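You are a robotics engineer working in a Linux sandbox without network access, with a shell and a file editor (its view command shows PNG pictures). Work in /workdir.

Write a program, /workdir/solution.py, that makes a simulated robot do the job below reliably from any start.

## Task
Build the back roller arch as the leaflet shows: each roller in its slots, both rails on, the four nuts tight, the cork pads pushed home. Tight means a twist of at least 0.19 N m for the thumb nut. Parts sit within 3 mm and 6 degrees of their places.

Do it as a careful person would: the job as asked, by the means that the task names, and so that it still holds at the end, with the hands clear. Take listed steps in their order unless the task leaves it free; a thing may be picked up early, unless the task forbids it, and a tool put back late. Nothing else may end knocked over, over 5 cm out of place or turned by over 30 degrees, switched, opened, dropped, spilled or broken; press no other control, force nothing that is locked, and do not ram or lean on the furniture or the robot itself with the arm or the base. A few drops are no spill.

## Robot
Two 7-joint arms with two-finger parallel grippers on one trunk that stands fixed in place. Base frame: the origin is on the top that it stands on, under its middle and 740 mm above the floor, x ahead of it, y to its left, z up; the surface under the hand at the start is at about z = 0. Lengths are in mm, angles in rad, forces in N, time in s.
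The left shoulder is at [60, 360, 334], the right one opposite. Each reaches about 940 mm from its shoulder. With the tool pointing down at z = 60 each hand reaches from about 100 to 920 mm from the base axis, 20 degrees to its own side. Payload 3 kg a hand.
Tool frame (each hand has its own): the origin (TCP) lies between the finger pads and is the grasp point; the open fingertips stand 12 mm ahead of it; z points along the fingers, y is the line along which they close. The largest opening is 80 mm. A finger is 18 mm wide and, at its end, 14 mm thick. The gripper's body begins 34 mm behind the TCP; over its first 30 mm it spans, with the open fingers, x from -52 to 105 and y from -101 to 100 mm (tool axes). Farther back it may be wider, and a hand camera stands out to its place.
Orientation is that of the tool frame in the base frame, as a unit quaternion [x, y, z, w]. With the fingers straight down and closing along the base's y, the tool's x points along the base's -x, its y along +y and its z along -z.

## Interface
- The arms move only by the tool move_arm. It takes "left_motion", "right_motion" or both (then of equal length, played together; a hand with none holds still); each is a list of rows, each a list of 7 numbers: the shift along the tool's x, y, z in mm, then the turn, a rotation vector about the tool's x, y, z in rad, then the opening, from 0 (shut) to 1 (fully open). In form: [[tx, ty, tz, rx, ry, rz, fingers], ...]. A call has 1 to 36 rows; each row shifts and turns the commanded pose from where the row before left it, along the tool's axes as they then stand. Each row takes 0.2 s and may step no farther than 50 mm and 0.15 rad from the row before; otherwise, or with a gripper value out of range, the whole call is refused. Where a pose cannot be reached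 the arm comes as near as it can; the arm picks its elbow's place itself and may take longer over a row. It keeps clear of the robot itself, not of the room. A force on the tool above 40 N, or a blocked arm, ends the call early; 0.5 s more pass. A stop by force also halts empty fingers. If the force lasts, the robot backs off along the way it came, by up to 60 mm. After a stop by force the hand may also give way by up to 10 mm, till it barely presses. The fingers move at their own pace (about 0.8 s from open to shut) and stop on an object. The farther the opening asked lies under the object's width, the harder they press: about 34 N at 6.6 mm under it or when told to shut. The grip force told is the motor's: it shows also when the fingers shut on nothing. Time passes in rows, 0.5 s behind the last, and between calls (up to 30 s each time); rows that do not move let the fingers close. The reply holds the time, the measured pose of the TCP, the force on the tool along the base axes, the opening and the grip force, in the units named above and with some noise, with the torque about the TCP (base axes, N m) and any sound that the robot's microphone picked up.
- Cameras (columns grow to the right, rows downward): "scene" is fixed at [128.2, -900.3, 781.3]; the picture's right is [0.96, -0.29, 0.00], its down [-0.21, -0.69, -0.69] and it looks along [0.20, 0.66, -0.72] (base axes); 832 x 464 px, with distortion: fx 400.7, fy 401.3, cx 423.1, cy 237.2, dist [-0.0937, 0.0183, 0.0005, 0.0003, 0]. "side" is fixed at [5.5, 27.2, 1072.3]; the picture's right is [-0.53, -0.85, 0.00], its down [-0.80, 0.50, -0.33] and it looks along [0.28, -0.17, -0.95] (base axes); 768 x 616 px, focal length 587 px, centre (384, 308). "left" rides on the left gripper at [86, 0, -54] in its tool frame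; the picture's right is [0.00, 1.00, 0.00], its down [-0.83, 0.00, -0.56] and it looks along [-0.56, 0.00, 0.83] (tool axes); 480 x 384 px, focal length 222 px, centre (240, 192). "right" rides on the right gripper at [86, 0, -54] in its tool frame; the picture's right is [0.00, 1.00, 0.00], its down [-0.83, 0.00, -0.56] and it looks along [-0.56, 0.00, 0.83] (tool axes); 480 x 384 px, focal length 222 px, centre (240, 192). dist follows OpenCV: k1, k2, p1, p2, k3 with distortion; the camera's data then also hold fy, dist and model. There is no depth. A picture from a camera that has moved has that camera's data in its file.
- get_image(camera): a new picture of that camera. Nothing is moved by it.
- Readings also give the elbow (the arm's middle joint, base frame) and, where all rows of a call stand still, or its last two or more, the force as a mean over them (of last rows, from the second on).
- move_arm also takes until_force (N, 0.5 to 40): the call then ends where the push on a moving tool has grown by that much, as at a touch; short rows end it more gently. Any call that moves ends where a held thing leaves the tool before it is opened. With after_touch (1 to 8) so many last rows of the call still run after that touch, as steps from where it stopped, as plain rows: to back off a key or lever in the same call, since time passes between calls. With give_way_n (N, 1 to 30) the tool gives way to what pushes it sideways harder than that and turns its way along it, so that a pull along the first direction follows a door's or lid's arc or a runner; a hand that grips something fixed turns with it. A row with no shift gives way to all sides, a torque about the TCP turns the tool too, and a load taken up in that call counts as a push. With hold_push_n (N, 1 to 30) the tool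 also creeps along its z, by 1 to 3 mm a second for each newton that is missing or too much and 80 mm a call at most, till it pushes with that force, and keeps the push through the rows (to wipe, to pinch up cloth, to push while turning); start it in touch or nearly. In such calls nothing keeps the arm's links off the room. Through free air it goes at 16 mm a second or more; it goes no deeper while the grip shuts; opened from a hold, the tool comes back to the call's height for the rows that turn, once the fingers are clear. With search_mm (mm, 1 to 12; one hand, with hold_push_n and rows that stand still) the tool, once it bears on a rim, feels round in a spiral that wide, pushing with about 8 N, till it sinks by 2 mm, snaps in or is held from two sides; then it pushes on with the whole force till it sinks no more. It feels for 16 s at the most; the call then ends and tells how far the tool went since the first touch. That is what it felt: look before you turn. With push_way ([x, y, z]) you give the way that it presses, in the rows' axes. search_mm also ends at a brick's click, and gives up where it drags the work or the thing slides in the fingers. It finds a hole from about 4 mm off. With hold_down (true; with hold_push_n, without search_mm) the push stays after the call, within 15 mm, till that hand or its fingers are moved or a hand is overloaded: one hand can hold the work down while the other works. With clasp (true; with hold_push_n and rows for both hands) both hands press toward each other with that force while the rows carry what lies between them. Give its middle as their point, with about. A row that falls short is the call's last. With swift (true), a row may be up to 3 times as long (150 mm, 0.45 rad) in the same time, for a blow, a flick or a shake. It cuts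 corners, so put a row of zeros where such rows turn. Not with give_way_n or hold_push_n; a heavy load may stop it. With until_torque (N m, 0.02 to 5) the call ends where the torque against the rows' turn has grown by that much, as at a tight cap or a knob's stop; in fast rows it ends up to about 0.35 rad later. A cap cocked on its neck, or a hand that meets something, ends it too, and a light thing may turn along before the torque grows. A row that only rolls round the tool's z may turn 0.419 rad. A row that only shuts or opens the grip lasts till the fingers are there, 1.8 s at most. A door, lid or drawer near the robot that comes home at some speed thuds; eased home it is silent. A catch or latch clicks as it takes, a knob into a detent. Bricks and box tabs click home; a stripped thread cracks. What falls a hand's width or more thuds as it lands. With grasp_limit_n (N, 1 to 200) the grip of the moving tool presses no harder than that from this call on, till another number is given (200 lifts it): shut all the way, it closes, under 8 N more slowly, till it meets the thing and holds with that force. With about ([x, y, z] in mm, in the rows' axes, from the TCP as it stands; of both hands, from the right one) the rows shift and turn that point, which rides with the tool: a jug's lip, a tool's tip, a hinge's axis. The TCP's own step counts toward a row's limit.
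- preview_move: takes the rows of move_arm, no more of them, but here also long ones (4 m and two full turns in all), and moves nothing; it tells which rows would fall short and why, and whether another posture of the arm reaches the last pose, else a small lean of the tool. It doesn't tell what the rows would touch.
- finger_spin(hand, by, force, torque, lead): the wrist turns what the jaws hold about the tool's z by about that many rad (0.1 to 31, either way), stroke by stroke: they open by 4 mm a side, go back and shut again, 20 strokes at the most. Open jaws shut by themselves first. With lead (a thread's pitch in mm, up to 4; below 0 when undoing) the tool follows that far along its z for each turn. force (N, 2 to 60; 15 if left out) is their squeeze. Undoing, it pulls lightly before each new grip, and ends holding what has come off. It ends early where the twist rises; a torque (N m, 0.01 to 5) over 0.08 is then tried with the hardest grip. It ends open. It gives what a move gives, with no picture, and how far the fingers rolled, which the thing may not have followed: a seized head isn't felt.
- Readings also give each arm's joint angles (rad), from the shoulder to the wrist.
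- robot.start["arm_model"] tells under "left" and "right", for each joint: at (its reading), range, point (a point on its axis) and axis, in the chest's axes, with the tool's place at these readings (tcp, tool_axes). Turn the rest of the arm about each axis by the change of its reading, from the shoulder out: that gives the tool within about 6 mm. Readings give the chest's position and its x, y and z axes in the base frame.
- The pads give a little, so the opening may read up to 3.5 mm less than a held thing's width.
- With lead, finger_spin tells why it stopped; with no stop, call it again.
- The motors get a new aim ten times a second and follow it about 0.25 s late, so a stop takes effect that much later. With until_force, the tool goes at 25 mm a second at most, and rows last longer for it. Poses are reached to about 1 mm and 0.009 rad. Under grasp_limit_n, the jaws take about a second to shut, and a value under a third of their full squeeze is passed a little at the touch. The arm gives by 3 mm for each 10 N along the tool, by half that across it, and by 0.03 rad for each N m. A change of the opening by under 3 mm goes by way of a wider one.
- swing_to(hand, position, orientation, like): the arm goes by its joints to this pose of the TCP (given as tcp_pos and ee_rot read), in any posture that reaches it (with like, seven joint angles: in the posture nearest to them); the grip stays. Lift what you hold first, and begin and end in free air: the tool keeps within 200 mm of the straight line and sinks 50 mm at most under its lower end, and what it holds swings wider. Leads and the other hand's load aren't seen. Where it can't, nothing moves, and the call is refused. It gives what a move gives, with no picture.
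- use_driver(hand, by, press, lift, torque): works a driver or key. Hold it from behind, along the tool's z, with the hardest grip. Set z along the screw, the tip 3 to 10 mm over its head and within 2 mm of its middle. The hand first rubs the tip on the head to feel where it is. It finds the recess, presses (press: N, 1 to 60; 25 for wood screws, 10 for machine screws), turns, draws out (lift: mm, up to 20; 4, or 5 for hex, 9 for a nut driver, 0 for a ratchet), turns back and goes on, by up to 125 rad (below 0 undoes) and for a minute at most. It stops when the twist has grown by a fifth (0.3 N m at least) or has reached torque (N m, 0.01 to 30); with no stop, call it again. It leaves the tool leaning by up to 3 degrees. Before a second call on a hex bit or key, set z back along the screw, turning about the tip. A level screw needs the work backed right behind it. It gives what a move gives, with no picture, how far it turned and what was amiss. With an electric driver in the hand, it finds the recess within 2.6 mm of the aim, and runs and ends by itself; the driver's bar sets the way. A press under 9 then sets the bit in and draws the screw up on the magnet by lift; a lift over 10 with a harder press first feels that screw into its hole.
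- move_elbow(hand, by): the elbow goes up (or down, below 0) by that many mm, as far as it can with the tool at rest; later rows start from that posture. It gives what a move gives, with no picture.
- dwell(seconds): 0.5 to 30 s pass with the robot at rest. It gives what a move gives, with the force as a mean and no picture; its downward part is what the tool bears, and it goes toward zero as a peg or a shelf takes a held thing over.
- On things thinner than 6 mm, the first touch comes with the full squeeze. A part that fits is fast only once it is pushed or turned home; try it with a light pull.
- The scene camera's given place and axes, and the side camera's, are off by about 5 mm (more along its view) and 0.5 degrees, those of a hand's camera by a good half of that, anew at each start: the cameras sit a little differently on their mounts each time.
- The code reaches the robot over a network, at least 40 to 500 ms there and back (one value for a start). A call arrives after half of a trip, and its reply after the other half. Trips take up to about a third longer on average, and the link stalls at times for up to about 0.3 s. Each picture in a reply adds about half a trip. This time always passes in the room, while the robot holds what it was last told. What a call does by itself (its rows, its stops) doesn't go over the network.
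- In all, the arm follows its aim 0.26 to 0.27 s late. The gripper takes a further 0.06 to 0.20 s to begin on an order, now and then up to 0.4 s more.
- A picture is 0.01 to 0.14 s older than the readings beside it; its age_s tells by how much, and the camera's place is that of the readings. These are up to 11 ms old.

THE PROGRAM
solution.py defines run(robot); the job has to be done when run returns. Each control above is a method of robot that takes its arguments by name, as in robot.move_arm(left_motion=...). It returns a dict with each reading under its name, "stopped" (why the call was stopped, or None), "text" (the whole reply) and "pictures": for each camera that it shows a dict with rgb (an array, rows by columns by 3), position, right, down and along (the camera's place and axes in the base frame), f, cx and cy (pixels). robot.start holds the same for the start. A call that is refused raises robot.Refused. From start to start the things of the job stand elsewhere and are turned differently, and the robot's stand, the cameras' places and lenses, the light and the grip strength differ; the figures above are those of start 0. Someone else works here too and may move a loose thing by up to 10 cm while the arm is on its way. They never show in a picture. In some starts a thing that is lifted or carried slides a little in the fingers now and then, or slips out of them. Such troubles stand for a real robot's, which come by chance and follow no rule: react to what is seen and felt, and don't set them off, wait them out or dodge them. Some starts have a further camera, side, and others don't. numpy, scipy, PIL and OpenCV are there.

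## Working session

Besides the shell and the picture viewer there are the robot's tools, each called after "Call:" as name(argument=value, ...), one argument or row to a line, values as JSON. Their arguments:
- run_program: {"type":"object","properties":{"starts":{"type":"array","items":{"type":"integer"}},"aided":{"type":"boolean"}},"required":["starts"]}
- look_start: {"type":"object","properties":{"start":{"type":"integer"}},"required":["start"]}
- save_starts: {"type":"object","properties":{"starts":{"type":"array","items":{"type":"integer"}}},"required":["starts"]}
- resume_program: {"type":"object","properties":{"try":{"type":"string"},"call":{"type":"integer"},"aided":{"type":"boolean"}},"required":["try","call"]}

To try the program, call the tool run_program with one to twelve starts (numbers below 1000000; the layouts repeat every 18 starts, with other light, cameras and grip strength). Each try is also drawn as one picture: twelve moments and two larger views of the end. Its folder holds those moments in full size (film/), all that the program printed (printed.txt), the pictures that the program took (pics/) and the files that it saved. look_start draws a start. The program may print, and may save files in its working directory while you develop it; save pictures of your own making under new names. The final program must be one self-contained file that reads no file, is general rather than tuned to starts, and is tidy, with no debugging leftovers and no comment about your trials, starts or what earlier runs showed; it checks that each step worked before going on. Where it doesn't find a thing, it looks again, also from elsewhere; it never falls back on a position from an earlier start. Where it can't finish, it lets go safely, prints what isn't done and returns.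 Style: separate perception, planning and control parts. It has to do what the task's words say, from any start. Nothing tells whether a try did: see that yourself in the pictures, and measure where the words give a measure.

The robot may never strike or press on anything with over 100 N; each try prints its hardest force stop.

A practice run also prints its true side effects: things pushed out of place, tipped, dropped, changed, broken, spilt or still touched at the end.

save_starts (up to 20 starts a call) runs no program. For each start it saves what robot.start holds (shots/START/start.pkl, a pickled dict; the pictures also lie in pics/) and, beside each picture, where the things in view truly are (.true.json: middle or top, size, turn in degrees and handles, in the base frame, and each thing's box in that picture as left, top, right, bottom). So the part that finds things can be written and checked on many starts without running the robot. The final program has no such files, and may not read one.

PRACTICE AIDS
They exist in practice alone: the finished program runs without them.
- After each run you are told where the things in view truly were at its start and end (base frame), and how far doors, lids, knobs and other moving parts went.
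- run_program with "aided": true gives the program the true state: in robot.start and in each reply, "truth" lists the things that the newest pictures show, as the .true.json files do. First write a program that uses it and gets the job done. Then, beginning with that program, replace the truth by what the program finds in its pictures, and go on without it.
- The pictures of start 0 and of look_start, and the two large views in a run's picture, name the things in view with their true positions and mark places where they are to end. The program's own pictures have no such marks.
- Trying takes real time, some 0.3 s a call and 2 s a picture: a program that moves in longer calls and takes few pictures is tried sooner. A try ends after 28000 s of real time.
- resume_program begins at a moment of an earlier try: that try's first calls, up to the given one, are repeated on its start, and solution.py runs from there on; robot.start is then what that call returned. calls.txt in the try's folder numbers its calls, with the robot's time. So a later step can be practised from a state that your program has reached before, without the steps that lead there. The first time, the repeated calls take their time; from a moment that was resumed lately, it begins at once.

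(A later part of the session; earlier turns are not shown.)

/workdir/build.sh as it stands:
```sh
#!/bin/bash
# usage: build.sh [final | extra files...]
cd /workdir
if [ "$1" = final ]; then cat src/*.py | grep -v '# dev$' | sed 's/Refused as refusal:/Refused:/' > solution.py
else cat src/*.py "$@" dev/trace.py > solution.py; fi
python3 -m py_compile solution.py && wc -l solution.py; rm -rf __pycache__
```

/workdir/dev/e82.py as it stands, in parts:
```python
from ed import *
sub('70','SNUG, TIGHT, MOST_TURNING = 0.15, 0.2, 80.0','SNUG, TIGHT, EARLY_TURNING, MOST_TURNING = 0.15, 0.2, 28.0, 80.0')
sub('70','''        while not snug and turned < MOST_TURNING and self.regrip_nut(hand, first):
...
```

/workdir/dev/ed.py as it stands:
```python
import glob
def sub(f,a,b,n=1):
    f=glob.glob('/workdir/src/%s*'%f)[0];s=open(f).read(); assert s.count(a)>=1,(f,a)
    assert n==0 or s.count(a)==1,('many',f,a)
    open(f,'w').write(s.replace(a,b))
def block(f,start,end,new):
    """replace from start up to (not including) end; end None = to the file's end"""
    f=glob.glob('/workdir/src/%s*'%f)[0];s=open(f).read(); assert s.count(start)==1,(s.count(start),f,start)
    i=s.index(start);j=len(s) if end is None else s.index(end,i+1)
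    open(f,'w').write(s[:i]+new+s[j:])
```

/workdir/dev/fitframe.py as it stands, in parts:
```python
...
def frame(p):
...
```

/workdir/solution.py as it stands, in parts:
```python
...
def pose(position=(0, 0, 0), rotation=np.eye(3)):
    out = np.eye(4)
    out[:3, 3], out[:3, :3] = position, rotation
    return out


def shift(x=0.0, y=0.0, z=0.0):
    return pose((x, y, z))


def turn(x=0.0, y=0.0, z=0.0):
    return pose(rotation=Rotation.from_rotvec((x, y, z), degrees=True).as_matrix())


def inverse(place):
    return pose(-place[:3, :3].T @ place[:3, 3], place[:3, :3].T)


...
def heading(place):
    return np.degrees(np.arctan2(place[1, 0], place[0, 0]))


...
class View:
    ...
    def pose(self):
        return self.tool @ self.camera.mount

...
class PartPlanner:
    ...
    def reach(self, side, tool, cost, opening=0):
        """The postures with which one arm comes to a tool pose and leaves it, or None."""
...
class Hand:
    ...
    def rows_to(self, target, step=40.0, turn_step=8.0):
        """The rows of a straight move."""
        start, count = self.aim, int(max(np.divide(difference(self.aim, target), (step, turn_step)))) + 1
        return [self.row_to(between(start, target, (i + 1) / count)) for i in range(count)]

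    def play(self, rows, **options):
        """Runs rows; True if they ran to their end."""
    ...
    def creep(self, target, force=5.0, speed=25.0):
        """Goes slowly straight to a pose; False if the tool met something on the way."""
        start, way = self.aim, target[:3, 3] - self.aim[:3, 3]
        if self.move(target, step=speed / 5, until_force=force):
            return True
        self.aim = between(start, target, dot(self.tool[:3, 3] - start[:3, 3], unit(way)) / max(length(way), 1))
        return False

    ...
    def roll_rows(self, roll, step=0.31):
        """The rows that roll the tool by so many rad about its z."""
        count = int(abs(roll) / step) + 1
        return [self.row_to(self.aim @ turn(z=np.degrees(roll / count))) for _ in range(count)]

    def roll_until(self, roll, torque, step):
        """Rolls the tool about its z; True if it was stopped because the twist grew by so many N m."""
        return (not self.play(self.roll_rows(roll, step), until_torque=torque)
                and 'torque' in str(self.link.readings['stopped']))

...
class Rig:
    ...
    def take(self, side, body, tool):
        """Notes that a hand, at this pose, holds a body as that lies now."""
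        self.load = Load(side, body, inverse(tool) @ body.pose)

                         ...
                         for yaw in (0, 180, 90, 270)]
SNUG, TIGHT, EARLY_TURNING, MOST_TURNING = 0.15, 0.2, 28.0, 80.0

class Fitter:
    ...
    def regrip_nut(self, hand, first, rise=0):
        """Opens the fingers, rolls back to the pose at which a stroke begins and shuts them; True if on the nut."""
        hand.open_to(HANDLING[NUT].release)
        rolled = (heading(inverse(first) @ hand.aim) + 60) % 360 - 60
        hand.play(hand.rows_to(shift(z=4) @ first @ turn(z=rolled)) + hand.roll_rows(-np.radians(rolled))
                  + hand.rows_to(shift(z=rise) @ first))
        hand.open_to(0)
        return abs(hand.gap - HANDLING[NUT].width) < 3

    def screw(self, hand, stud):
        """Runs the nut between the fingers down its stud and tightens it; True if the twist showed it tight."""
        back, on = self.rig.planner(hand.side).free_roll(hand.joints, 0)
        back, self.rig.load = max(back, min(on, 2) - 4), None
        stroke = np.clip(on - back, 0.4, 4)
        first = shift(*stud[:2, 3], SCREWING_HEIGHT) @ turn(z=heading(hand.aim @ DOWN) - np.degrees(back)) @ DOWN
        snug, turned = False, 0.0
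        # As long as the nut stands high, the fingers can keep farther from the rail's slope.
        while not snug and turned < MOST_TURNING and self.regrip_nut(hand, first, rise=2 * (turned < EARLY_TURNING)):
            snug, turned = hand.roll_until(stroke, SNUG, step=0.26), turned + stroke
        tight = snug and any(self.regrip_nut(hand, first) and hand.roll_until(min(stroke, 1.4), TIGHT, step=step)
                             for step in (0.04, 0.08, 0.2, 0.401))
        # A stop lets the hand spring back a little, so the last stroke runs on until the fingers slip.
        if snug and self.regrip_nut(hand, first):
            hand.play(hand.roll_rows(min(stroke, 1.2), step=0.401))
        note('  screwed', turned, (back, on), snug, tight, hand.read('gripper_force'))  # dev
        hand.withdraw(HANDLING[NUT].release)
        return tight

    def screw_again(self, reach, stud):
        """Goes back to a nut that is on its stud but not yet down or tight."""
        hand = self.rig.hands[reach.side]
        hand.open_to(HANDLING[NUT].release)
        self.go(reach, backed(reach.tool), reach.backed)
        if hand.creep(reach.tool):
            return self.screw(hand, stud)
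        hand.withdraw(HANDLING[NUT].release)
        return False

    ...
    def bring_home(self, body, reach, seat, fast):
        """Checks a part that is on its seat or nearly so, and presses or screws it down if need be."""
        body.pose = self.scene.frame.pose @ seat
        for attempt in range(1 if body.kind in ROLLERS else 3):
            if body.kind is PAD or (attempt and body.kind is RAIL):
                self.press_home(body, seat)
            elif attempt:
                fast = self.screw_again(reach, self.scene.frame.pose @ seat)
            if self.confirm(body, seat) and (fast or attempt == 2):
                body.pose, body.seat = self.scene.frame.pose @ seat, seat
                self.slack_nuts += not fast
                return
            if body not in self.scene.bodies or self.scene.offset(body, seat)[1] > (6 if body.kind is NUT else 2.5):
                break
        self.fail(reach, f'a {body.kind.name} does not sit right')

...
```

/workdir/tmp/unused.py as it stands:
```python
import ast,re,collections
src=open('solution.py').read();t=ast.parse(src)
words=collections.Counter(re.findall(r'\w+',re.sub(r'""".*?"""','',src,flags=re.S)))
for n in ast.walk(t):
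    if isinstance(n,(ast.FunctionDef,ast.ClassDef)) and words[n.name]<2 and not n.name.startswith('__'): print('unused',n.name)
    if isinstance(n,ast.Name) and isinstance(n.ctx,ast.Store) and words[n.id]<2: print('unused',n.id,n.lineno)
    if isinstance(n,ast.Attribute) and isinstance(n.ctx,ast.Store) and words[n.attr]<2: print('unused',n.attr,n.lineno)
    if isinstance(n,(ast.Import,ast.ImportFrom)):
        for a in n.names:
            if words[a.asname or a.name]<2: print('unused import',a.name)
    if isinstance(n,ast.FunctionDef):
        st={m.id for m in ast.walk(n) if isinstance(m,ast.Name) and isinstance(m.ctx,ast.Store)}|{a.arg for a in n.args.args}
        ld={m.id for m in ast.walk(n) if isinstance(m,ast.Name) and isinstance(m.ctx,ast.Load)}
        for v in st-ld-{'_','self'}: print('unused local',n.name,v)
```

```bash
cd /workdir; cat src/30_robot.py
```

```text
# ======================================================================================
# Models: the robot
# ======================================================================================

SIDES = ('left', 'right')
OTHER = {'left': 'right', 'right': 'left'}
FINGERTIP, WIDEST, BASE_RADIUS = 12.3, 80.0, 97.0
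CAMERA_MOUNT = pose((86, 0, -53.7), [[0, -0.8274, -0.5616], [1, 0, 0], [0, -0.5616, 0.8274]])
POLE = np.array([(0, 0, 15, 52), (0, 0, 60, 45), (35, 0, 90, 32), (65, 0, 90, 28), (-50, 0, 90, 35)]
                + [(22 - 0.18 * z, 0, z, 24) for z in range(125, 1000, 35)], float)
# The robot keeps its hands out of a collar round each arm's foot.
COLLAR = lathe([(z, 101.5) for z in range(32, 141, 6)] + [(140, r) for r in (94, 86, 78, 70)], 120) + (60, 360, 0)


@lru_cache(maxsize=None)
def hand_shape(opening, with_camera=True):
    """The gripper in the tool frame: two fingers, palm, camera bracket, camera and wrist."""
    inner = opening / 2
    finger = np.vstack([box((-9, 9), (inner, inner + 14), (FINGERTIP,)),
                        box((-10.5, 10.5), (inner, inner + 28), (-24, -34))])
    palm = np.vstack([box((-x, x), (-y, y), zs) for x, y, zs in (
        (18, 60, (-34,)), (13, 94, (-34,)), (15, 99, (-38,)), (18, 102, (-44,)), (20, 103, (-60, -120)),
        (32, 40, (-90, -120)))])
    camera = [box((-52.5, 0), (-15, 15), (-43, -85)),
              np.vstack([prism([(0, -36), (50, -36), (84, -58), (84, -100), (0, -100)], (-20, 20)),
                         prism([(74, -36), (97, -50), (109, -66), (109, -76), (92, -100)], (-12, 12))])]
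    return Shape(mirrored([finger], 1) + [palm] + (camera if with_camera else []))


class Arm:
    """Kinematics and bulk of one arm, in the joint angles that the robot reads."""
    UPPER, OFFSET, FORE, WRIST, HAND = 316.0, 82.5, 384.0, 88.0, 207.0
    ZERO = np.array([0, 0, 0, 0, 0, np.pi, np.pi])
    LINKS = [(0, 0, 0), (0, 0, -90), (0, UPPER, 90), (OFFSET, 0, 90), (-OFFSET, FORE, -90), (0, 0, 90),
             (WRIST, HAND, 90)]
    # Balls (x, y, z, radius) that fill the base, from the shoulder, and each link, in its own frame.
    BASE = [(0, 0, -320, 76), (-40, 35, -320, 58), (-40, -35, -320, 58), (-85, 45, -320, 58), (-85, -45, -320, 58),
            (0, 0, -270, 70), (0, 0, -215, 62), (0, 0, -170, 60)]
    BALLS = [[(0, -75, 0, 58), (0, -30, 0, 60), (0, -25, -70, 55), (0, 0, -120, 60)],
             [(0, 0, 30, 58), (0, 0, 75, 58), (0, -70, 25, 55), (0, -120, 0, 58), (0, -170, 0, 58)],
             [(0, 0, -100, 58), (20, 10, -55, 55), (80, 60, 0, 54), (80, 20, 0, 54)],
             [(0, 0, 20, 54), (0, 0, 60, 54), (-65, 55, 10, 55), (-82, 100, 0, 56)],
             [(0, 0, -240, 55), (0, 15, -200, 50), (0, 55, -160, 38), (0, 78, -115, 32), (0, 85, -70, 34),
              (0, 80, 0, 50), (0, 35, 0, 50)],
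             [(0, 0, 5, 50), (45, 10, 0, 46), (88, 35, 0, 48), (88, -10, 0, 48)],
             [(0, 0, -175, 46), (0, 0, -135, 46), (0, -60, -125, 30)]]
    HAND_BALLS = [(0, y, z, 32) for y in (-75, -25, 25, 75) for z in (-55, -95)] + [
        (45, 0, -70, 25), (86, 0, -60, 28), (0, 25, -10, 25), (0, -25, -10, 25)]

    def __init__(self, model, chest):
        self.shoulder = np.round(chest) + model['point'][0]
        self.low, self.high = np.array(model['range'], float).T
        mirror = np.sign(model['axis'][0][2])
        self.sign = np.array([mirror, 1, mirror, -1, mirror, -1, mirror])
        self.base = np.array(self.BASE, float) + (*self.shoulder, 0)
        balls = self.BALLS + [self.HAND_BALLS]
        self.part_of_ball = np.repeat(np.arange(8), [len(some) for some in balls])
        self.local_balls = np.vstack(balls).astype(float)
        for link in range(7):
            self.local_balls[self.part_of_ball == link, 1 + link % 2] *= mirror

    def frames(self, joints):
        """Poses of the seven links, (..., 7, 4, 4); the last one is the tool's."""
        angles = np.asarray(joints, float) * self.sign + self.ZERO
        out = np.empty(angles.shape + (4, 4))
        frame = pose(self.shoulder)
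        for i, (a, d, twist) in enumerate(self.LINKS):
            c, s = np.cos(angles[..., i]), np.sin(angles[..., i])
            ct, st = np.cos(np.radians(twist)), np.sin(np.radians(twist))
            step = np.zeros(c.shape + (4, 4))
            step[..., 0, 0], step[..., 0, 1] = c, -s
            step[..., 1, 0], step[..., 1, 1] = s * ct, c * ct
            step[..., 2, 0], step[..., 2, 1] = s * st, c * st
            step[..., :, 2], step[..., :, 3] = (0, -st, ct, 0), (a, -st * d, ct * d, 1)
            frame = frame @ step
            out[..., i, :, :] = frame
        return out

    def tool(self, joints):
        return self.frames(joints)[..., 6, :, :]

    def balls(self, joints):
        """The balls of the moving links and of the hand in the base frame, (..., count, 4)."""
        frames = self.frames(joints)[..., np.minimum(self.part_of_ball, 6), :, :]
        out = np.einsum('...nij,nj->...ni', frames[..., :3], self.local_balls[:, :3]) + frames[..., 3]
        out[..., 3] = self.local_balls[:, 3]
        return out

    def postures(self, tool, step=0.03):
        """All postures that put the tool at this pose, sampled along the last joint."""
        last = np.tile(np.arange(self.low[6], self.high[6], step) * self.sign[6] + self.ZERO[6], 2)
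        branch = np.repeat([1, -1], len(last) // 2)
        x7, y7, z7 = tool[:3, :3].T
        x6, y6 = np.cos(last)[:, None] * x7 - np.sin(last)[:, None] * y7, -z7
        wrist = tool[:3, 3] - self.HAND * z7 - self.WRIST * x6 - self.shoulder
        span, out = length(wrist), unit(wrist)
        upper, fore = np.hypot(self.UPPER, self.OFFSET), np.hypot(self.FORE, self.OFFSET)
        upper_skew, fore_skew = np.arctan2(self.OFFSET, self.UPPER), np.arctan2(self.OFFSET, self.FORE)
        with np.errstate(invalid='ignore'):
            at_elbow = np.arccos((upper ** 2 + fore ** 2 - span ** 2) / (2 * upper * fore))
            at_wrist = np.arccos((fore ** 2 + span ** 2 - upper ** 2) / (2 * fore * span)) + fore_skew
            a, b = dot(out, x6), dot(out, y6)
            q6 = np.arctan2(a, b) + branch * np.arccos(np.cos(at_wrist) / np.hypot(a, b))
        q4 = at_elbow - np.pi - upper_skew - fore_skew
        z5 = np.sin(q6)[:, None] * x6 + np.cos(q6)[:, None] * y6
        x5 = np.cos(q6)[:, None] * x6 - np.sin(q6)[:, None] * y6
        x4 = -unit(out - dot(out, z5)[:, None] * z5)
        q5 = np.arctan2(-dot(x5, np.cross(x4, z5)), dot(x5, x4))
        z3 = np.sin(q4)[:, None] * x4 + np.cos(q4)[:, None] * z5
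        x3 = np.cos(q4)[:, None] * x4 - np.sin(q4)[:, None] * z5
        found = []
        for lean in (1, -1):
            q1 = np.arctan2(lean * z3[:, 1], lean * z3[:, 0])
            q2 = lean * np.arccos(np.clip(z3[:, 2], -1, 1))
            z2 = np.stack([-np.sin(q1), np.cos(q1), 0 * q1], axis=1)
            q3 = np.arctan2(dot(x3, z2), dot(x3, np.cross(z2, z3)))
            found.append(np.stack([q1, q2, q3, q4, q5, q6 % (2 * np.pi), last], axis=1))
        joints = (np.vstack(found) - self.ZERO) * self.sign
        return joints[np.all((joints >= self.low) & (joints <= self.high), axis=1)]
```

```bash
cd /workdir/dev; cat > e93.py <<'E'
from ed import *
sub('60','''    def roll_until(self, roll, torque, step):
''','''    def rolled_from(self, start):
        """By how many rad the tool has rolled on since it was at a pose."""
        return np.radians((heading(inverse(start) @ self.aim) + 60) % 360 - 60)

    def roll_until(self, roll, torque, step):
''')
sub('70','''        rolled = (heading(inverse(first) @ hand.aim) + 60) % 360 - 60
        hand.play(hand.rows_to(shift(z=4) @ first @ turn(z=rolled)) + hand.roll_rows(-np.radians(rolled))
''','''        rolled = hand.rolled_from(first)
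        hand.play(hand.rows_to(shift(z=4) @ first @ turn(z=np.degrees(rolled))) + hand.roll_rows(-rolled)
''')
sub('70','''        while not snug and turned < MOST_TURNING and self.regrip_nut(hand, first, rise=2 * (turned < EARLY_TURNING)):
            snug, turned = hand.roll_until(stroke, SNUG, step=0.26), turned + stroke
''','''        while not snug and turned < MOST_TURNING and self.regrip_nut(hand, first, np.interp(turned, (20, 32), (2, 0))):
            snug = hand.roll_until(stroke, SNUG, step=0.26)
            turned += max(hand.rolled_from(first), 0.6)
''')
sub('70','''SNUG, TIGHT, EARLY_TURNING, MOST_TURNING = 0.15, 0.2, 28.0, 80.0''','''SNUG, TIGHT, MOST_TURNING = 0.15, 0.2, 80.0''')
sub('70','''    def screw_again(self, reach, stud):
''','''    def screw_again(self, body, reach, stud):
''')
sub('70','''        if hand.creep(reach.tool):
            return self.screw(hand, stud)
''','''        if hand.creep(reach.tool):
            self.rig.take(hand.side, body, hand.tool)
            return self.screw(hand, stud)
''')
sub('70','''self.screw_again(reach, self.scene.frame.pose @ seat)''','''self.screw_again(body, reach, self.scene.frame.pose @ seat)''')
E
python3 e93.py; cd ..; ./build.sh final; awk 'length>120' solution.py; python3 tmp/unused.py; cp solution.py tmp/final_v4.py; ./build.sh; cd dev; time python3 t67.py '043*' 2>&1 | cut -c1-150
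```

```text
2819 solution.py
unused run
2897 solution.py
043_start237 3 15s miss {} wrong [] [[[ 270. -488.] 0.47] [[182. 116.] 0.41]]
043_start238 4 15s miss {} wrong [] [[[ 295. -405.] 0.48] [[328. 261.] 0.53]]
043_start239 5 15s miss {} wrong [] [[[ 298. -497.] 0.60] [[295. 121.] 0.51]]
043_start240 6 14s miss {} wrong [] [[[ 288. -600.] 0.55] [[290.  40.] 0.54]]
043_start241 7 16s miss {} wrong [] [[[ 270. -493.] 0.52] [[290. 109.] 0.59]]
043_start242 8 16s miss {} wrong [] [[[ 296. -499.] 0.57] [[285. 107.] 0.63]]
043_start243 9 15s miss {} wrong [] [[[ 295. -490.] 0.57] [[295. 120.] 0.56]]
043_start244 10 14s miss {} wrong [] [[[ 313. -513.] 0.43] [[303. 130.] 0.53]]
043_start245 11 15s miss {} wrong [] [[[ 226. -698.] 0.53] [[327. -72.] 0.64]]
043_start246 12 15s miss {} wrong [] [[[ 294. -484.] 0.58] [[242. 152.] 0.64]]
043_start247 13 13s miss {} wrong [] [[[ 271. -444.] 0.54] [[295. 171.] 0.51]]
043_start248 14 13s miss {} wrong [] [[[ 291. -504.] 0.51] [[295. 121.] 0.49]]
real	1m30.003s
user	2m56.168s
sys	0m1.023s
```

Call:
run_program(
  starts=[249,250,251,252,253,254,255,256,257,258,259,260],
)

```text
start 249: the program ran to its end; ended at 1531 s after 806 calls; force stops 0; side effects: none; picture: runs/045_start249/film.png
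truly, at the start (base frame, mm): arch frame middle [348.0, -285.0, 37.0], turned -89.0 degrees; smooth roller middle [243.0, 19.0, 24.0], turned -95.0 degrees; ridged roller middle [259.0, 133.0, 18.0], turned -179.0 degrees; ball roller middle [295.0, -521.0, 24.0], turned -90.0 degrees; ridged roller middle [295.0, -577.0, 24.0], turned -90.0 degrees; ball roller middle [238.0, -37.0, 24.0], turned -95.0 degrees; ridged roller middle [212.0, -790.0, 18.0], turned 133.0 degrees; smooth roller middle [295.0, -633.0, 24.0], turned -90.0 degrees; curved rail middle [191.0, -301.0, 26.0], turned -98.0 degrees; cork pad middle [392.0, -37.0, 14.0], turned -98.0 degrees; curved rail middle [462.0, -294.0, 26.0], turned -88.0 degrees; cork pad middle [514.0, 53.0, 14.0], turned 61.0 degrees; thumb nut middle [482.0, -567.0, 8.0], turned -10.0 degrees; thumb nut middle [413.0, -594.0, 8.0], turned 123.0 degrees; thumb nut middle [424.0, -519.0, 8.0], turned 110.0 degrees; thumb nut middle [541.0, -573.0, 8.0], turned -18.0 degrees
truly, at the end (base frame, mm): arch frame middle [348.0, -284.0, 37.0], turned -89.0 degrees; smooth roller middle [350.0, -403.0, 37.0], turned 91.0 degrees; ridged roller middle [348.0, -284.0, 68.0], turned -89.0 degrees; ball roller middle [349.0, -324.0, 64.0], turned -89.0 degrees; ridged roller middle [350.0, -364.0, 54.0], turned -89.0 degrees; ball roller middle [348.0, -244.0, 64.0], turned 91.0 degrees; ridged roller middle [347.0, -204.0, 54.0], turned -89.0 degrees; smooth roller middle [346.0, -164.0, 37.0], turned 91.0 degrees; curved rail middle [414.0, -284.0, 56.0], turned -89.0 degrees; cork pad middle [350.0, -451.0, 40.0], turned 91.0 degrees; curved rail middle [282.0, -286.0, 56.0], turned -89.0 degrees; cork pad middle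 [345.0, -117.0, 40.0], turned -89.0 degrees; thumb nut middle [411.0, -117.0, 44.0], turned 43.0 degrees; thumb nut middle [416.0, -449.0, 44.0], turned 13.0 degrees; thumb nut middle [279.0, -119.0, 44.0], turned -105.0 degrees; thumb nut middle [284.0, -451.0, 44.0], turned 142.0 degrees
Setback: something has been moved.
Setback: a rail would not go onto its seat.
The arch is built.

start 250: the program ran to its end; ended at 1468 s after 724 calls; force stops 0; side effects: none; picture: runs/045_start250/film.png
truly, at the start (base frame, mm): arch frame middle [331.0, -184.0, 37.0], turned -88.0 degrees; smooth roller middle [231.0, 106.0, 24.0], turned -98.0 degrees; ridged roller middle [77.0, -188.0, 18.0], turned 141.0 degrees; ball roller middle [301.0, -410.0, 24.0], turned -89.0 degrees; ridged roller middle [303.0, -466.0, 24.0], turned -89.0 degrees; ball roller middle [224.0, 50.0, 24.0], turned -98.0 degrees; ridged roller middle [212.0, -642.0, 18.0], turned -97.0 degrees; smooth roller middle [304.0, -522.0, 24.0], turned -89.0 degrees; curved rail middle [214.0, -181.0, 26.0], turned -92.0 degrees; cork pad middle [422.0, 86.0, 14.0], turned -110.0 degrees; curved rail middle [454.0, -200.0, 26.0], turned -88.0 degrees; cork pad middle [534.0, 186.0, 14.0], turned 162.0 degrees; thumb nut middle [443.0, -468.0, 8.0], turned -68.0 degrees; thumb nut middle [635.0, -422.0, 8.0], turned 95.0 degrees; thumb nut middle [418.0, -536.0, 8.0], turned 50.0 degrees; thumb nut middle [533.0, -484.0, 8.0], turned -165.0 degrees
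truly, at the end (base frame, mm): arch frame middle [331.0, -185.0, 37.0], turned -88.0 degrees; smooth roller middle [327.0, -65.0, 37.0], turned -88.0 degrees; ridged roller middle [329.0, -105.0, 54.0], turned -88.0 degrees; ball roller middle [332.0, -225.0, 64.0], turned -88.0 degrees; ridged roller middle [333.0, -264.0, 54.0], turned -88.0 degrees; ball roller middle [330.0, -145.0, 64.0], turned -88.0 degrees; ridged roller middle [331.0, -185.0, 68.0], turned -88.0 degrees; smooth roller middle [334.0, -304.0, 37.0], turned -88.0 degrees; curved rail middle [265.0, -187.0, 56.0], turned -88.0 degrees; cork pad middle [337.0, -351.0, 40.0], turned 92.0 degrees; curved rail middle [397.0, -183.0, 56.0], turned -88.0 degrees; cork pad middle [326.0, -18.0, 40.0], turned -88.0 degrees; thumb nut middle [403.0, -349.0, 44.0], turned -166.0 degrees; thumb nut middle [271.0, -353.0, 44.0], turned 83.0 degrees; thumb nut middle [260.0, -21.0, 44.0], turned 132.0 degrees; thumb nut middle [392.0, -17.0, 44.0], turned -101.0 degrees
Setback: something has been moved.
The arch is built.

start 251: the program ran to its end; ended at 1493 s after 742 calls; force stops 0; side effects: none; picture: runs/045_start251/film.png
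truly, at the start (base frame, mm): arch frame middle [337.0, -180.0, 37.0], turned -85.0 degrees; smooth roller middle [268.0, 126.0, 24.0], turned -83.0 degrees; ridged roller middle [298.0, 243.0, 18.0], turned -56.0 degrees; ball roller middle [276.0, -433.0, 24.0], turned -91.0 degrees; ridged roller middle [275.0, -488.0, 24.0], turned -91.0 degrees; ball roller middle [114.0, -116.0, 17.0], turned 171.0 degrees; ridged roller middle [274.0, -665.0, 18.0], turned 138.0 degrees; smooth roller middle [273.0, -544.0, 24.0], turned -91.0 degrees; curved rail middle [203.0, -210.0, 26.0], turned -90.0 degrees; cork pad middle [424.0, 77.0, 14.0], turned 133.0 degrees; curved rail middle [477.0, -180.0, 26.0], turned -90.0 degrees; cork pad middle [466.0, 179.0, 14.0], turned 66.0 degrees; thumb nut middle [528.0, -463.0, 8.0], turned -158.0 degrees; thumb nut middle [479.0, -462.0, 8.0], turned 165.0 degrees; thumb nut middle [535.0, -524.0, 8.0], turned -22.0 degrees; thumb nut middle [401.0, -474.0, 8.0], turned -122.0 degrees
truly, at the end (base frame, mm): arch frame middle [336.0, -181.0, 37.0], turned -85.0 degrees; smooth roller middle [328.0, -61.0, 37.0], turned -85.0 degrees; ridged roller middle [330.0, -101.0, 54.0], turned 95.0 degrees; ball roller middle [339.0, -220.0, 65.0], turned 95.0 degrees; ridged roller middle [343.0, -260.0, 54.0], turned -86.0 degrees; ball roller middle [333.0, -140.0, 64.0], turned 95.0 degrees; ridged roller middle [336.0, -180.0, 68.0], turned 94.0 degrees; smooth roller middle [347.0, -300.0, 37.0], turned -85.0 degrees; curved rail middle [402.0, -174.0, 56.0], turned 95.0 degrees; cork pad middle [323.0, -14.0, 40.0], turned -86.0 degrees; curved rail middle [271.0, -186.0, 56.0], turned -85.0 degrees; cork pad middle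 [350.0, -347.0, 40.0], turned -85.0 degrees; thumb nut middle [415.0, -341.0, 44.0], turned 1.0 degrees; thumb nut middle [389.0, -10.0, 44.0], turned -126.0 degrees; thumb nut middle [284.0, -351.0, 44.0], turned -113.0 degrees; thumb nut middle [257.0, -20.0, 44.0], turned -57.0 degrees
The arch is built.

start 252: the program ran to its end; ended at 1404 s after 808 calls; force stops 0; side effects: none; picture: runs/045_start252/film.png
truly, at the start (base frame, mm): arch frame middle [348.0, -170.0, 37.0], turned -88.0 degrees; smooth roller middle [275.0, 159.0, 24.0], turned -90.0 degrees; ridged roller middle [275.0, 215.0, 24.0], turned -90.0 degrees; ball roller middle [275.0, -463.0, 24.0], turned -94.0 degrees; ridged roller middle [272.0, -518.0, 24.0], turned -94.0 degrees; ball roller middle [275.0, 103.0, 24.0], turned -90.0 degrees; ridged roller middle [265.0, -630.0, 24.0], turned -94.0 degrees; smooth roller middle [228.0, -224.0, 18.0], turned 175.0 degrees; curved rail middle [134.0, -98.0, 26.0], turned -91.0 degrees; cork pad middle [347.0, 288.0, 14.0], turned 86.0 degrees; curved rail middle [465.0, -180.0, 26.0], turned -90.0 degrees; cork pad middle [449.0, 217.0, 14.0], turned 26.0 degrees; thumb nut middle [421.0, -448.0, 8.0], turned 95.0 degrees; thumb nut middle [433.0, -521.0, 8.0], turned 73.0 degrees; thumb nut middle [598.0, -417.0, 8.0], turned -152.0 degrees; thumb nut middle [487.0, -432.0, 8.0], turned -139.0 degrees
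truly, at the end (base frame, mm): arch frame middle [348.0, -171.0, 37.0], turned -88.0 degrees; smooth roller middle [345.0, -51.0, 37.0], turned -88.0 degrees; ridged roller middle [346.0, -91.0, 54.0], turned 92.0 degrees; ball roller middle [350.0, -210.0, 65.0], turned 92.0 degrees; ridged roller middle [351.0, -250.0, 54.0], turned -88.0 degrees; ball roller middle [348.0, -131.0, 64.0], turned -88.0 degrees; ridged roller middle [348.0, -171.0, 68.0], turned -88.0 degrees; smooth roller middle [353.0, -290.0, 37.0], turned 92.0 degrees; curved rail middle [415.0, -169.0, 56.0], turned 92.0 degrees; cork pad middle [343.0, -4.0, 40.0], turned -88.0 degrees; curved rail middle [282.0, -173.0, 56.0], turned -88.0 degrees; cork pad middle [354.0, -337.0, 40.0], turned 92.0 degrees; thumb nut middle [277.0, -7.0, 44.0], turned -158.0 degrees; thumb nut middle [420.0, -334.0, 44.0], turned -28.0 degrees; thumb nut middle [288.0, -339.0, 44.0], turned 0.0 degrees; thumb nut middle [409.0, -3.0, 44.0], turned -76.0 degrees
The arch is built.

start 253: the program ran to its end; ended at 2034 s after 1084 calls; force stops 0; side effects: none; picture: runs/045_start253/film.png
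truly, at the start (base frame, mm): arch frame middle [350.0, -178.0, 37.0], turned -93.0 degrees; smooth roller middle [279.0, 110.0, 24.0], turned -83.0 degrees; ridged roller middle [273.0, 166.0, 24.0], turned -83.0 degrees; ball roller middle [295.0, -421.0, 24.0], turned -90.0 degrees; ridged roller middle [295.0, -477.0, 24.0], turned -90.0 degrees; ball roller middle [590.0, 174.0, 17.0], turned -16.0 degrees; ridged roller middle [295.0, -589.0, 24.0], turned -90.0 degrees; smooth roller middle [290.0, -681.0, 18.0], turned 116.0 degrees; curved rail middle [119.0, -40.0, 26.0], turned 76.0 degrees; cork pad middle [472.0, 126.0, 14.0], turned -116.0 degrees; curved rail middle [478.0, -166.0, 26.0], turned -93.0 degrees; cork pad middle [466.0, 242.0, 14.0], turned -87.0 degrees; thumb nut middle [439.0, -544.0, 8.0], turned -71.0 degrees; thumb nut middle [158.0, -288.0, 8.0], turned -61.0 degrees; thumb nut middle [411.0, -437.0, 8.0], turned -47.0 degrees; thumb nut middle [592.0, -462.0, 8.0], turned 164.0 degrees
truly, at the end (base frame, mm): arch frame middle [388.0, -181.0, 37.0], turned -92.0 degrees; smooth roller middle [382.0, -300.0, 37.0], turned -92.0 degrees; ridged roller middle [391.0, -101.0, 54.0], turned -93.0 degrees; ball roller middle [386.0, -222.0, 64.0], turned -92.0 degrees; ridged roller middle [384.0, -261.0, 54.0], turned -92.0 degrees; ball roller middle [389.0, -140.0, 64.0], turned 88.0 degrees; ridged roller middle [389.0, -181.0, 68.0], turned 87.0 degrees; smooth roller middle [393.0, -61.0, 37.0], turned -92.0 degrees; curved rail middle [454.0, -184.0, 56.0], turned 88.0 degrees; cork pad middle [395.0, -14.0, 40.0], turned 87.0 degrees; curved rail middle [323.0, -178.0, 56.0], turned -93.0 degrees; cork pad middle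 [381.0, -348.0, 40.0], turned 88.0 degrees; thumb nut middle [462.0, -18.0, 44.0], turned -8.0 degrees; thumb nut middle [315.0, -344.0, 44.0], turned 114.0 degrees; thumb nut middle [447.0, -350.0, 44.0], turned -147.0 degrees; thumb nut middle [330.0, -12.0, 44.0], turned 124.0 degrees
Setback: a thumb nut slipped out of the fingers.
Setback: a thumb nut slipped out of the fingers.
Setback: a cork pad could not be lifted.
The arch is built.

start 254: the program ran to its end; ended at 1669 s after 781 calls; force stops 0; side effects: none; picture: runs/045_start254/film.png
truly, at the start (base frame, mm): arch frame middle [326.0, 21.0, 37.0], turned -92.0 degrees; smooth roller middle [319.0, 313.0, 24.0], turned -91.0 degrees; ridged roller middle [339.0, 454.0, 18.0], turned 125.0 degrees; ball roller middle [273.0, -205.0, 24.0], turned -88.0 degrees; ridged roller middle [276.0, -261.0, 24.0], turned -88.0 degrees; ball roller middle [319.0, 256.0, 24.0], turned -91.0 degrees; ridged roller middle [408.0, -419.0, 18.0], turned 38.0 degrees; smooth roller middle [132.0, 80.0, 18.0], turned -161.0 degrees; curved rail middle [218.0, 20.0, 26.0], turned -90.0 degrees; cork pad middle [512.0, 323.0, 14.0], turned -67.0 degrees; curved rail middle [462.0, 30.0, 26.0], turned -96.0 degrees; cork pad middle [482.0, 420.0, 14.0], turned -64.0 degrees; thumb nut middle [394.0, -269.0, 8.0], turned 128.0 degrees; thumb nut middle [531.0, -332.0, 8.0], turned 150.0 degrees; thumb nut middle [463.0, -209.0, 8.0], turned 51.0 degrees; thumb nut middle [551.0, -252.0, 8.0], turned -22.0 degrees
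truly, at the end (base frame, mm): arch frame middle [326.0, 20.0, 37.0], turned -92.0 degrees; smooth roller middle [329.0, 140.0, 37.0], turned -92.0 degrees; ridged roller middle [329.0, 100.0, 54.0], turned -92.0 degrees; ball roller middle [324.0, -20.0, 64.0], turned -92.0 degrees; ridged roller middle [324.0, -60.0, 54.0], turned -92.0 degrees; ball roller middle [327.0, 59.0, 64.0], turned -92.0 degrees; ridged roller middle [326.0, 20.0, 68.0], turned -91.0 degrees; smooth roller middle [321.0, -100.0, 37.0], turned 88.0 degrees; curved rail middle [392.0, 18.0, 56.0], turned 88.0 degrees; cork pad middle [330.0, 187.0, 40.0], turned 88.0 degrees; curved rail middle [260.0, 22.0, 56.0], turned -92.0 degrees; cork pad middle [320.0, -147.0, 40.0], turned 88.0 degrees; thumb nut middle [386.0, -148.0, 44.0], turned -139.0 degrees; thumb nut middle [396.0, 184.0, 44.0], turned -151.0 degrees; thumb nut middle [265.0, 188.0, 44.0], turned 117.0 degrees; thumb nut middle [255.0, -144.0, 44.0], turned -1.0 degrees
Setback: a ridged roller would not go onto its seat.
The arch is built.

start 255: the program ran to its end; ended at 1221 s after 729 calls; force stops 0; side effects: none; picture: runs/045_start255/film.png
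truly, at the start (base frame, mm): arch frame middle [326.0, -182.0, 37.0], turned -89.0 degrees; smooth roller middle [356.0, 134.0, 18.0], turned -169.0 degrees; ridged roller middle [286.0, 237.0, 18.0], turned -4.0 degrees; ball roller middle [270.0, -404.0, 24.0], turned -90.0 degrees; ridged roller middle [270.0, -460.0, 24.0], turned -90.0 degrees; ball roller middle [182.0, 59.0, 24.0], turned -90.0 degrees; ridged roller middle [270.0, -572.0, 24.0], turned -90.0 degrees; smooth roller middle [334.0, -634.0, 18.0], turned -89.0 degrees; curved rail middle [198.0, -176.0, 26.0], turned -86.0 degrees; cork pad middle [452.0, 49.0, 14.0], turned -86.0 degrees; curved rail middle [471.0, -205.0, 26.0], turned -93.0 degrees; cork pad middle [465.0, 167.0, 14.0], turned -167.0 degrees; thumb nut middle [423.0, -452.0, 8.0], turned 81.0 degrees; thumb nut middle [589.0, -459.0, 8.0], turned 3.0 degrees; thumb nut middle [416.0, -506.0, 8.0], turned 86.0 degrees; thumb nut middle [598.0, -406.0, 8.0], turned 29.0 degrees
truly, at the end (base frame, mm): arch frame middle [325.0, -184.0, 37.0], turned -90.0 degrees; smooth roller middle [325.0, -64.0, 37.0], turned 90.0 degrees; ridged roller middle [326.0, -183.0, 68.0], turned -90.0 degrees; ball roller middle [325.0, -223.0, 64.0], turned 90.0 degrees; ridged roller middle [326.0, -263.0, 54.0], turned -90.0 degrees; ball roller middle [325.0, -143.0, 64.0], turned 91.0 degrees; ridged roller middle [326.0, -104.0, 54.0], turned 90.0 degrees; smooth roller middle [326.0, -303.0, 37.0], turned -90.0 degrees; curved rail middle [260.0, -184.0, 56.0], turned -89.0 degrees; cork pad middle [326.0, -351.0, 40.0], turned 90.0 degrees; curved rail middle [392.0, -183.0, 56.0], turned -90.0 degrees; cork pad middle [324.0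, -17.0, 40.0], turned 90.0 degrees; thumb nut middle [390.0, -17.0, 44.0], turned 37.0 degrees; thumb nut middle [393.0, -349.0, 44.0], turned -40.0 degrees; thumb nut middle [258.0, -18.0, 44.0], turned 153.0 degrees; thumb nut middle [261.0, -350.0, 44.0], turned -77.0 degrees
The arch is built.

start 256: the program ran to its end; ended at 1455 s after 804 calls; force stops 0; side effects: none; picture: runs/045_start256/film.png
truly, at the start (base frame, mm): arch frame middle [351.0, -95.0, 37.0], turned -94.0 degrees; smooth roller middle [328.0, 260.0, 24.0], turned -85.0 degrees; ridged roller middle [323.0, 316.0, 24.0], turned -85.0 degrees; ball roller middle [295.0, -322.0, 24.0], turned -90.0 degrees; ridged roller middle [295.0, -377.0, 24.0], turned -90.0 degrees; ball roller middle [332.0, 204.0, 24.0], turned -85.0 degrees; ridged roller middle [225.0, -579.0, 18.0], turned 148.0 degrees; smooth roller middle [565.0, -486.0, 18.0], turned -2.0 degrees; curved rail middle [214.0, -67.0, 26.0], turned -86.0 degrees; cork pad middle [455.0, 328.0, 14.0], turned 174.0 degrees; curved rail middle [480.0, -66.0, 26.0], turned -91.0 degrees; cork pad middle [546.0, 297.0, 14.0], turned -36.0 degrees; thumb nut middle [444.0, -406.0, 8.0], turned -94.0 degrees; thumb nut middle [615.0, -353.0, 8.0], turned -27.0 degrees; thumb nut middle [147.0, -267.0, 8.0], turned 87.0 degrees; thumb nut middle [421.0, -343.0, 8.0], turned 107.0 degrees
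truly, at the end (base frame, mm): arch frame middle [351.0, -95.0, 37.0], turned -94.0 degrees; smooth roller middle [342.0, -214.0, 37.0], turned 86.0 degrees; ridged roller middle [345.0, -175.0, 54.0], turned -94.0 degrees; ball roller middle [354.0, -55.0, 64.0], turned 86.0 degrees; ridged roller middle [357.0, -15.0, 54.0], turned -94.0 degrees; ball roller middle [349.0, -134.0, 64.0], turned 86.0 degrees; ridged roller middle [351.0, -95.0, 68.0], turned -94.0 degrees; smooth roller middle [360.0, 24.0, 37.0], turned -95.0 degrees; curved rail middle [284.0, -90.0, 56.0], turned -94.0 degrees; cork pad middle [338.0, -261.0, 40.0], turned -95.0 degrees; curved rail middle [417.0, -100.0, 56.0], turned 86.0 degrees; cork pad middle [363.0, 71.0, 40.0], turned 86.0 degrees; thumb nut middle [404.0, -266.0, 44.0], turned -34.0 degrees; thumb nut middle [298.0, 75.0, 44.0], turned -107.0 degrees; thumb nut middle [273.0, -256.0, 44.0], turned 6.0 degrees; thumb nut middle [429.0, 65.0, 44.0], turned 117.0 degrees
Setback: a ball roller slipped out of the fingers.
Setback: a smooth roller slipped out of the fingers.
Setback: the frame or the part in the fingers has shifted.
The arch is built.

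start 257: the program ran to its end; ended at 1498 s after 812 calls; force stops 0; side effects: none; picture: runs/045_start257/film.png
truly, at the start (base frame, mm): arch frame middle [355.0, -179.0, 37.0], turned -91.0 degrees; smooth roller middle [315.0, 262.0, 18.0], turned 74.0 degrees; ridged roller middle [140.0, 43.0, 18.0], turned -11.0 degrees; ball roller middle [306.0, -413.0, 24.0], turned -95.0 degrees; ridged roller middle [301.0, -469.0, 24.0], turned -95.0 degrees; ball roller middle [547.0, 251.0, 17.0], turned -90.0 degrees; ridged roller middle [396.0, -684.0, 18.0], turned 53.0 degrees; smooth roller middle [296.0, -524.0, 24.0], turned -95.0 degrees; curved rail middle [221.0, -158.0, 26.0], turned -90.0 degrees; cork pad middle [451.0, 81.0, 14.0], turned -106.0 degrees; curved rail middle [489.0, -176.0, 26.0], turned -91.0 degrees; cork pad middle [477.0, 175.0, 14.0], turned -97.0 degrees; thumb nut middle [474.0, -566.0, 8.0], turned -17.0 degrees; thumb nut middle [508.0, -436.0, 8.0], turned 90.0 degrees; thumb nut middle [424.0, -426.0, 8.0], turned 60.0 degrees; thumb nut middle [442.0, -510.0, 8.0], turned -64.0 degrees
truly, at the end (base frame, mm): arch frame middle [356.0, -180.0, 37.0], turned -91.0 degrees; smooth roller middle [358.0, -60.0, 37.0], turned -91.0 degrees; ridged roller middle [357.0, -100.0, 54.0], turned -91.0 degrees; ball roller middle [356.0, -140.0, 64.0], turned -91.0 degrees; ridged roller middle [355.0, -260.0, 54.0], turned -91.0 degrees; ball roller middle [356.0, -219.0, 65.0], turned 89.0 degrees; ridged roller middle [356.0, -180.0, 68.0], turned -91.0 degrees; smooth roller middle [354.0, -299.0, 37.0], turned -91.0 degrees; curved rail middle [290.0, -178.0, 56.0], turned -91.0 degrees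; cork pad middle [358.0, -13.0, 40.0], turned 89.0 degrees; curved rail middle [421.0, -181.0, 56.0], turned -91.0 degrees; cork pad middle [353.0, -347.0, 40.0], turned 89.0 degrees; thumb nut middle [424.0, -14.0, 44.0], turned 50.0 degrees; thumb nut middle [287.0, -345.0, 44.0], turned 173.0 degrees; thumb nut middle [292.0, -13.0, 44.0], turned 158.0 degrees; thumb nut middle [419.0, -346.0, 44.0], turned 12.0 degrees
The arch is built.

start 258: the program ran to its end; ended at 1973 s after 938 calls; force stops 0; side effects: none; picture: runs/045_start258/film.png
truly, at the start (base frame, mm): arch frame middle [326.0, -287.0, 37.0], turned -89.0 degrees; smooth roller middle [290.0, 40.0, 24.0], turned -90.0 degrees; ridged roller middle [305.0, 130.0, 18.0], turned 138.0 degrees; ball roller middle [289.0, -517.0, 24.0], turned -91.0 degrees; ridged roller middle [288.0, -572.0, 24.0], turned -91.0 degrees; ball roller middle [56.0, -129.0, 17.0], turned 2.0 degrees; ridged roller middle [386.0, -782.0, 18.0], turned -29.0 degrees; smooth roller middle [288.0, -628.0, 24.0], turned -91.0 degrees; curved rail middle [195.0, -276.0, 26.0], turned -82.0 degrees; cork pad middle [435.0, -36.0, 14.0], turned 119.0 degrees; curved rail middle [432.0, -315.0, 26.0], turned -91.0 degrees; cork pad middle [589.0, 91.0, 14.0], turned -87.0 degrees; thumb nut middle [492.0, -613.0, 8.0], turned -161.0 degrees; thumb nut middle [111.0, -488.0, 8.0], turned 74.0 degrees; thumb nut middle [491.0, -550.0, 8.0], turned 40.0 degrees; thumb nut middle [438.0, -633.0, 8.0], turned -13.0 degrees
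truly, at the end (base frame, mm): arch frame middle [326.0, -287.0, 37.0], turned -89.0 degrees; smooth roller middle [325.0, -167.0, 37.0], turned -89.0 degrees; ridged roller middle [326.0, -287.0, 68.0], turned -89.0 degrees; ball roller middle [325.0, -247.0, 65.0], turned -89.0 degrees; ridged roller middle [328.0, -366.0, 54.0], turned -89.0 degrees; ball roller middle [327.0, -326.0, 65.0], turned 91.0 degrees; ridged roller middle [325.0, -207.0, 54.0], turned -89.0 degrees; smooth roller middle [328.0, -406.0, 37.0], turned -89.0 degrees; curved rail middle [392.0, -286.0, 56.0], turned -89.0 degrees; cork pad middle [323.0, -120.0, 40.0], turned 91.0 degrees; curved rail middle [260.0, -288.0, 56.0], turned -89.0 degrees; cork pad middle [328.0, -454.0, 40.0], turned -89.0 degrees; thumb nut middle [390.0, -120.0, 44.0], turned -102.0 degrees; thumb nut middle [262.0, -454.0, 44.0], turned -10.0 degrees; thumb nut middle [394.0, -452.0, 44.0], turned -52.0 degrees; thumb nut middle [258.0, -122.0, 44.0], turned 95.0 degrees
Setback: something has been moved.
The arch is built.

start 259: the program ran to its end; ended at 1463 s after 819 calls; force stops 0; side effects: none; picture: runs/045_start259/film.png
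truly, at the start (base frame, mm): arch frame middle [350.0, -174.0, 37.0], turned -89.0 degrees; smooth roller middle [290.0, 108.0, 24.0], turned -87.0 degrees; ridged roller middle [287.0, 164.0, 24.0], turned -87.0 degrees; ball roller middle [260.0, -411.0, 24.0], turned -83.0 degrees; ridged roller middle [267.0, -466.0, 24.0], turned -83.0 degrees; ball roller middle [294.0, 52.0, 24.0], turned -87.0 degrees; ridged roller middle [305.0, -688.0, 18.0], turned -180.0 degrees; smooth roller middle [501.0, -637.0, 18.0], turned 121.0 degrees; curved rail middle [213.0, -173.0, 26.0], turned -90.0 degrees; cork pad middle [329.0, 249.0, 14.0], turned -133.0 degrees; curved rail middle [465.0, -180.0, 26.0], turned -90.0 degrees; cork pad middle [574.0, 196.0, 14.0], turned -178.0 degrees; thumb nut middle [163.0, -239.0, 8.0], turned 150.0 degrees; thumb nut middle [617.0, -443.0, 8.0], turned -113.0 degrees; thumb nut middle [405.0, -409.0, 8.0], turned -39.0 degrees; thumb nut middle [563.0, -502.0, 8.0], turned -48.0 degrees
truly, at the end (base frame, mm): arch frame middle [349.0, -173.0, 37.0], turned -89.0 degrees; smooth roller middle [352.0, -292.0, 37.0], turned -89.0 degrees; ridged roller middle [347.0, -93.0, 54.0], turned 91.0 degrees; ball roller middle [350.0, -213.0, 64.0], turned -89.0 degrees; ridged roller middle [350.0, -253.0, 54.0], turned 91.0 degrees; ball roller middle [348.0, -133.0, 64.0], turned -89.0 degrees; ridged roller middle [349.0, -172.0, 68.0], turned 91.0 degrees; smooth roller middle [347.0, -53.0, 37.0], turned -89.0 degrees; curved rail middle [415.0, -172.0, 56.0], turned 91.0 degrees; cork pad middle [352.0, -340.0, 40.0], turned -89.0 degrees; curved rail middle [283.0, -174.0, 56.0], turned -89.0 degrees; cork pad middle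 [346.0, -6.0, 40.0], turned -89.0 degrees; thumb nut middle [286.0, -340.0, 44.0], turned -133.0 degrees; thumb nut middle [418.0, -337.0, 44.0], turned 159.0 degrees; thumb nut middle [280.0, -8.0, 44.0], turned -51.0 degrees; thumb nut middle [412.0, -6.0, 44.0], turned -81.0 degrees
Setback: a ridged roller slipped out of the fingers.
Setback: a thumb nut slipped out of the fingers.
Setback: something has been moved.
The arch is built.

start 260: the program ran to its end; ended at 1545 s after 897 calls; force stops 0; side effects: none; picture: runs/045_start260/film.png
truly, at the start (base frame, mm): arch frame middle [350.0, -179.0, 37.0], turned -88.0 degrees; smooth roller middle [285.0, 107.0, 24.0], turned -91.0 degrees; ridged roller middle [286.0, 163.0, 24.0], turned -91.0 degrees; ball roller middle [300.0, -416.0, 24.0], turned -93.0 degrees; ridged roller middle [297.0, -471.0, 24.0], turned -93.0 degrees; ball roller middle [119.0, -154.0, 17.0], turned 9.0 degrees; ridged roller middle [344.0, -673.0, 18.0], turned 120.0 degrees; smooth roller middle [294.0, -527.0, 24.0], turned -93.0 degrees; curved rail middle [231.0, -191.0, 26.0], turned -88.0 degrees; cork pad middle [295.0, 270.0, 14.0], turned 66.0 degrees; curved rail middle [465.0, -180.0, 26.0], turned -90.0 degrees; cork pad middle [474.0, 120.0, 14.0], turned 162.0 degrees; thumb nut middle [638.0, -460.0, 8.0], turned -154.0 degrees; thumb nut middle [559.0, -479.0, 8.0], turned 31.0 degrees; thumb nut middle [495.0, -478.0, 8.0], turned 8.0 degrees; thumb nut middle [430.0, -411.0, 8.0], turned -88.0 degrees
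truly, at the end (base frame, mm): arch frame middle [347.0, -180.0, 37.0], turned -89.0 degrees; smooth roller middle [350.0, -300.0, 37.0], turned -89.0 degrees; ridged roller middle [346.0, -100.0, 54.0], turned 91.0 degrees; ball roller middle [348.0, -220.0, 64.0], turned -89.0 degrees; ridged roller middle [348.0, -260.0, 54.0], turned -89.0 degrees; ball roller middle [346.0, -140.0, 65.0], turned -89.0 degrees; ridged roller middle [347.0, -180.0, 68.0], turned 91.0 degrees; smooth roller middle [345.0, -61.0, 37.0], turned 91.0 degrees; curved rail middle [413.0, -179.0, 56.0], turned 91.0 degrees; cork pad middle [350.0, -347.0, 40.0], turned 91.0 degrees; curved rail middle [281.0, -182.0, 56.0], turned -89.0 degrees; cork pad middle [344.0, -13.0, 40.0], turned -89.0 degrees; thumb nut middle [284.0, -347.0, 44.0], turned 45.0 degrees; thumb nut middle [278.0, -15.0, 44.0], turned 21.0 degrees; thumb nut middle [410.0, -13.0, 44.0], turned 58.0 degrees; thumb nut middle [416.0, -345.0, 44.0], turned 51.0 degrees
Setback: a smooth roller would not go onto its seat.
Setback: a smooth roller slipped out of the fingers.
Setback: a smooth roller slipped out of the fingers.
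Setback: a cork pad slipped out of the fingers.
The arch is built.
```

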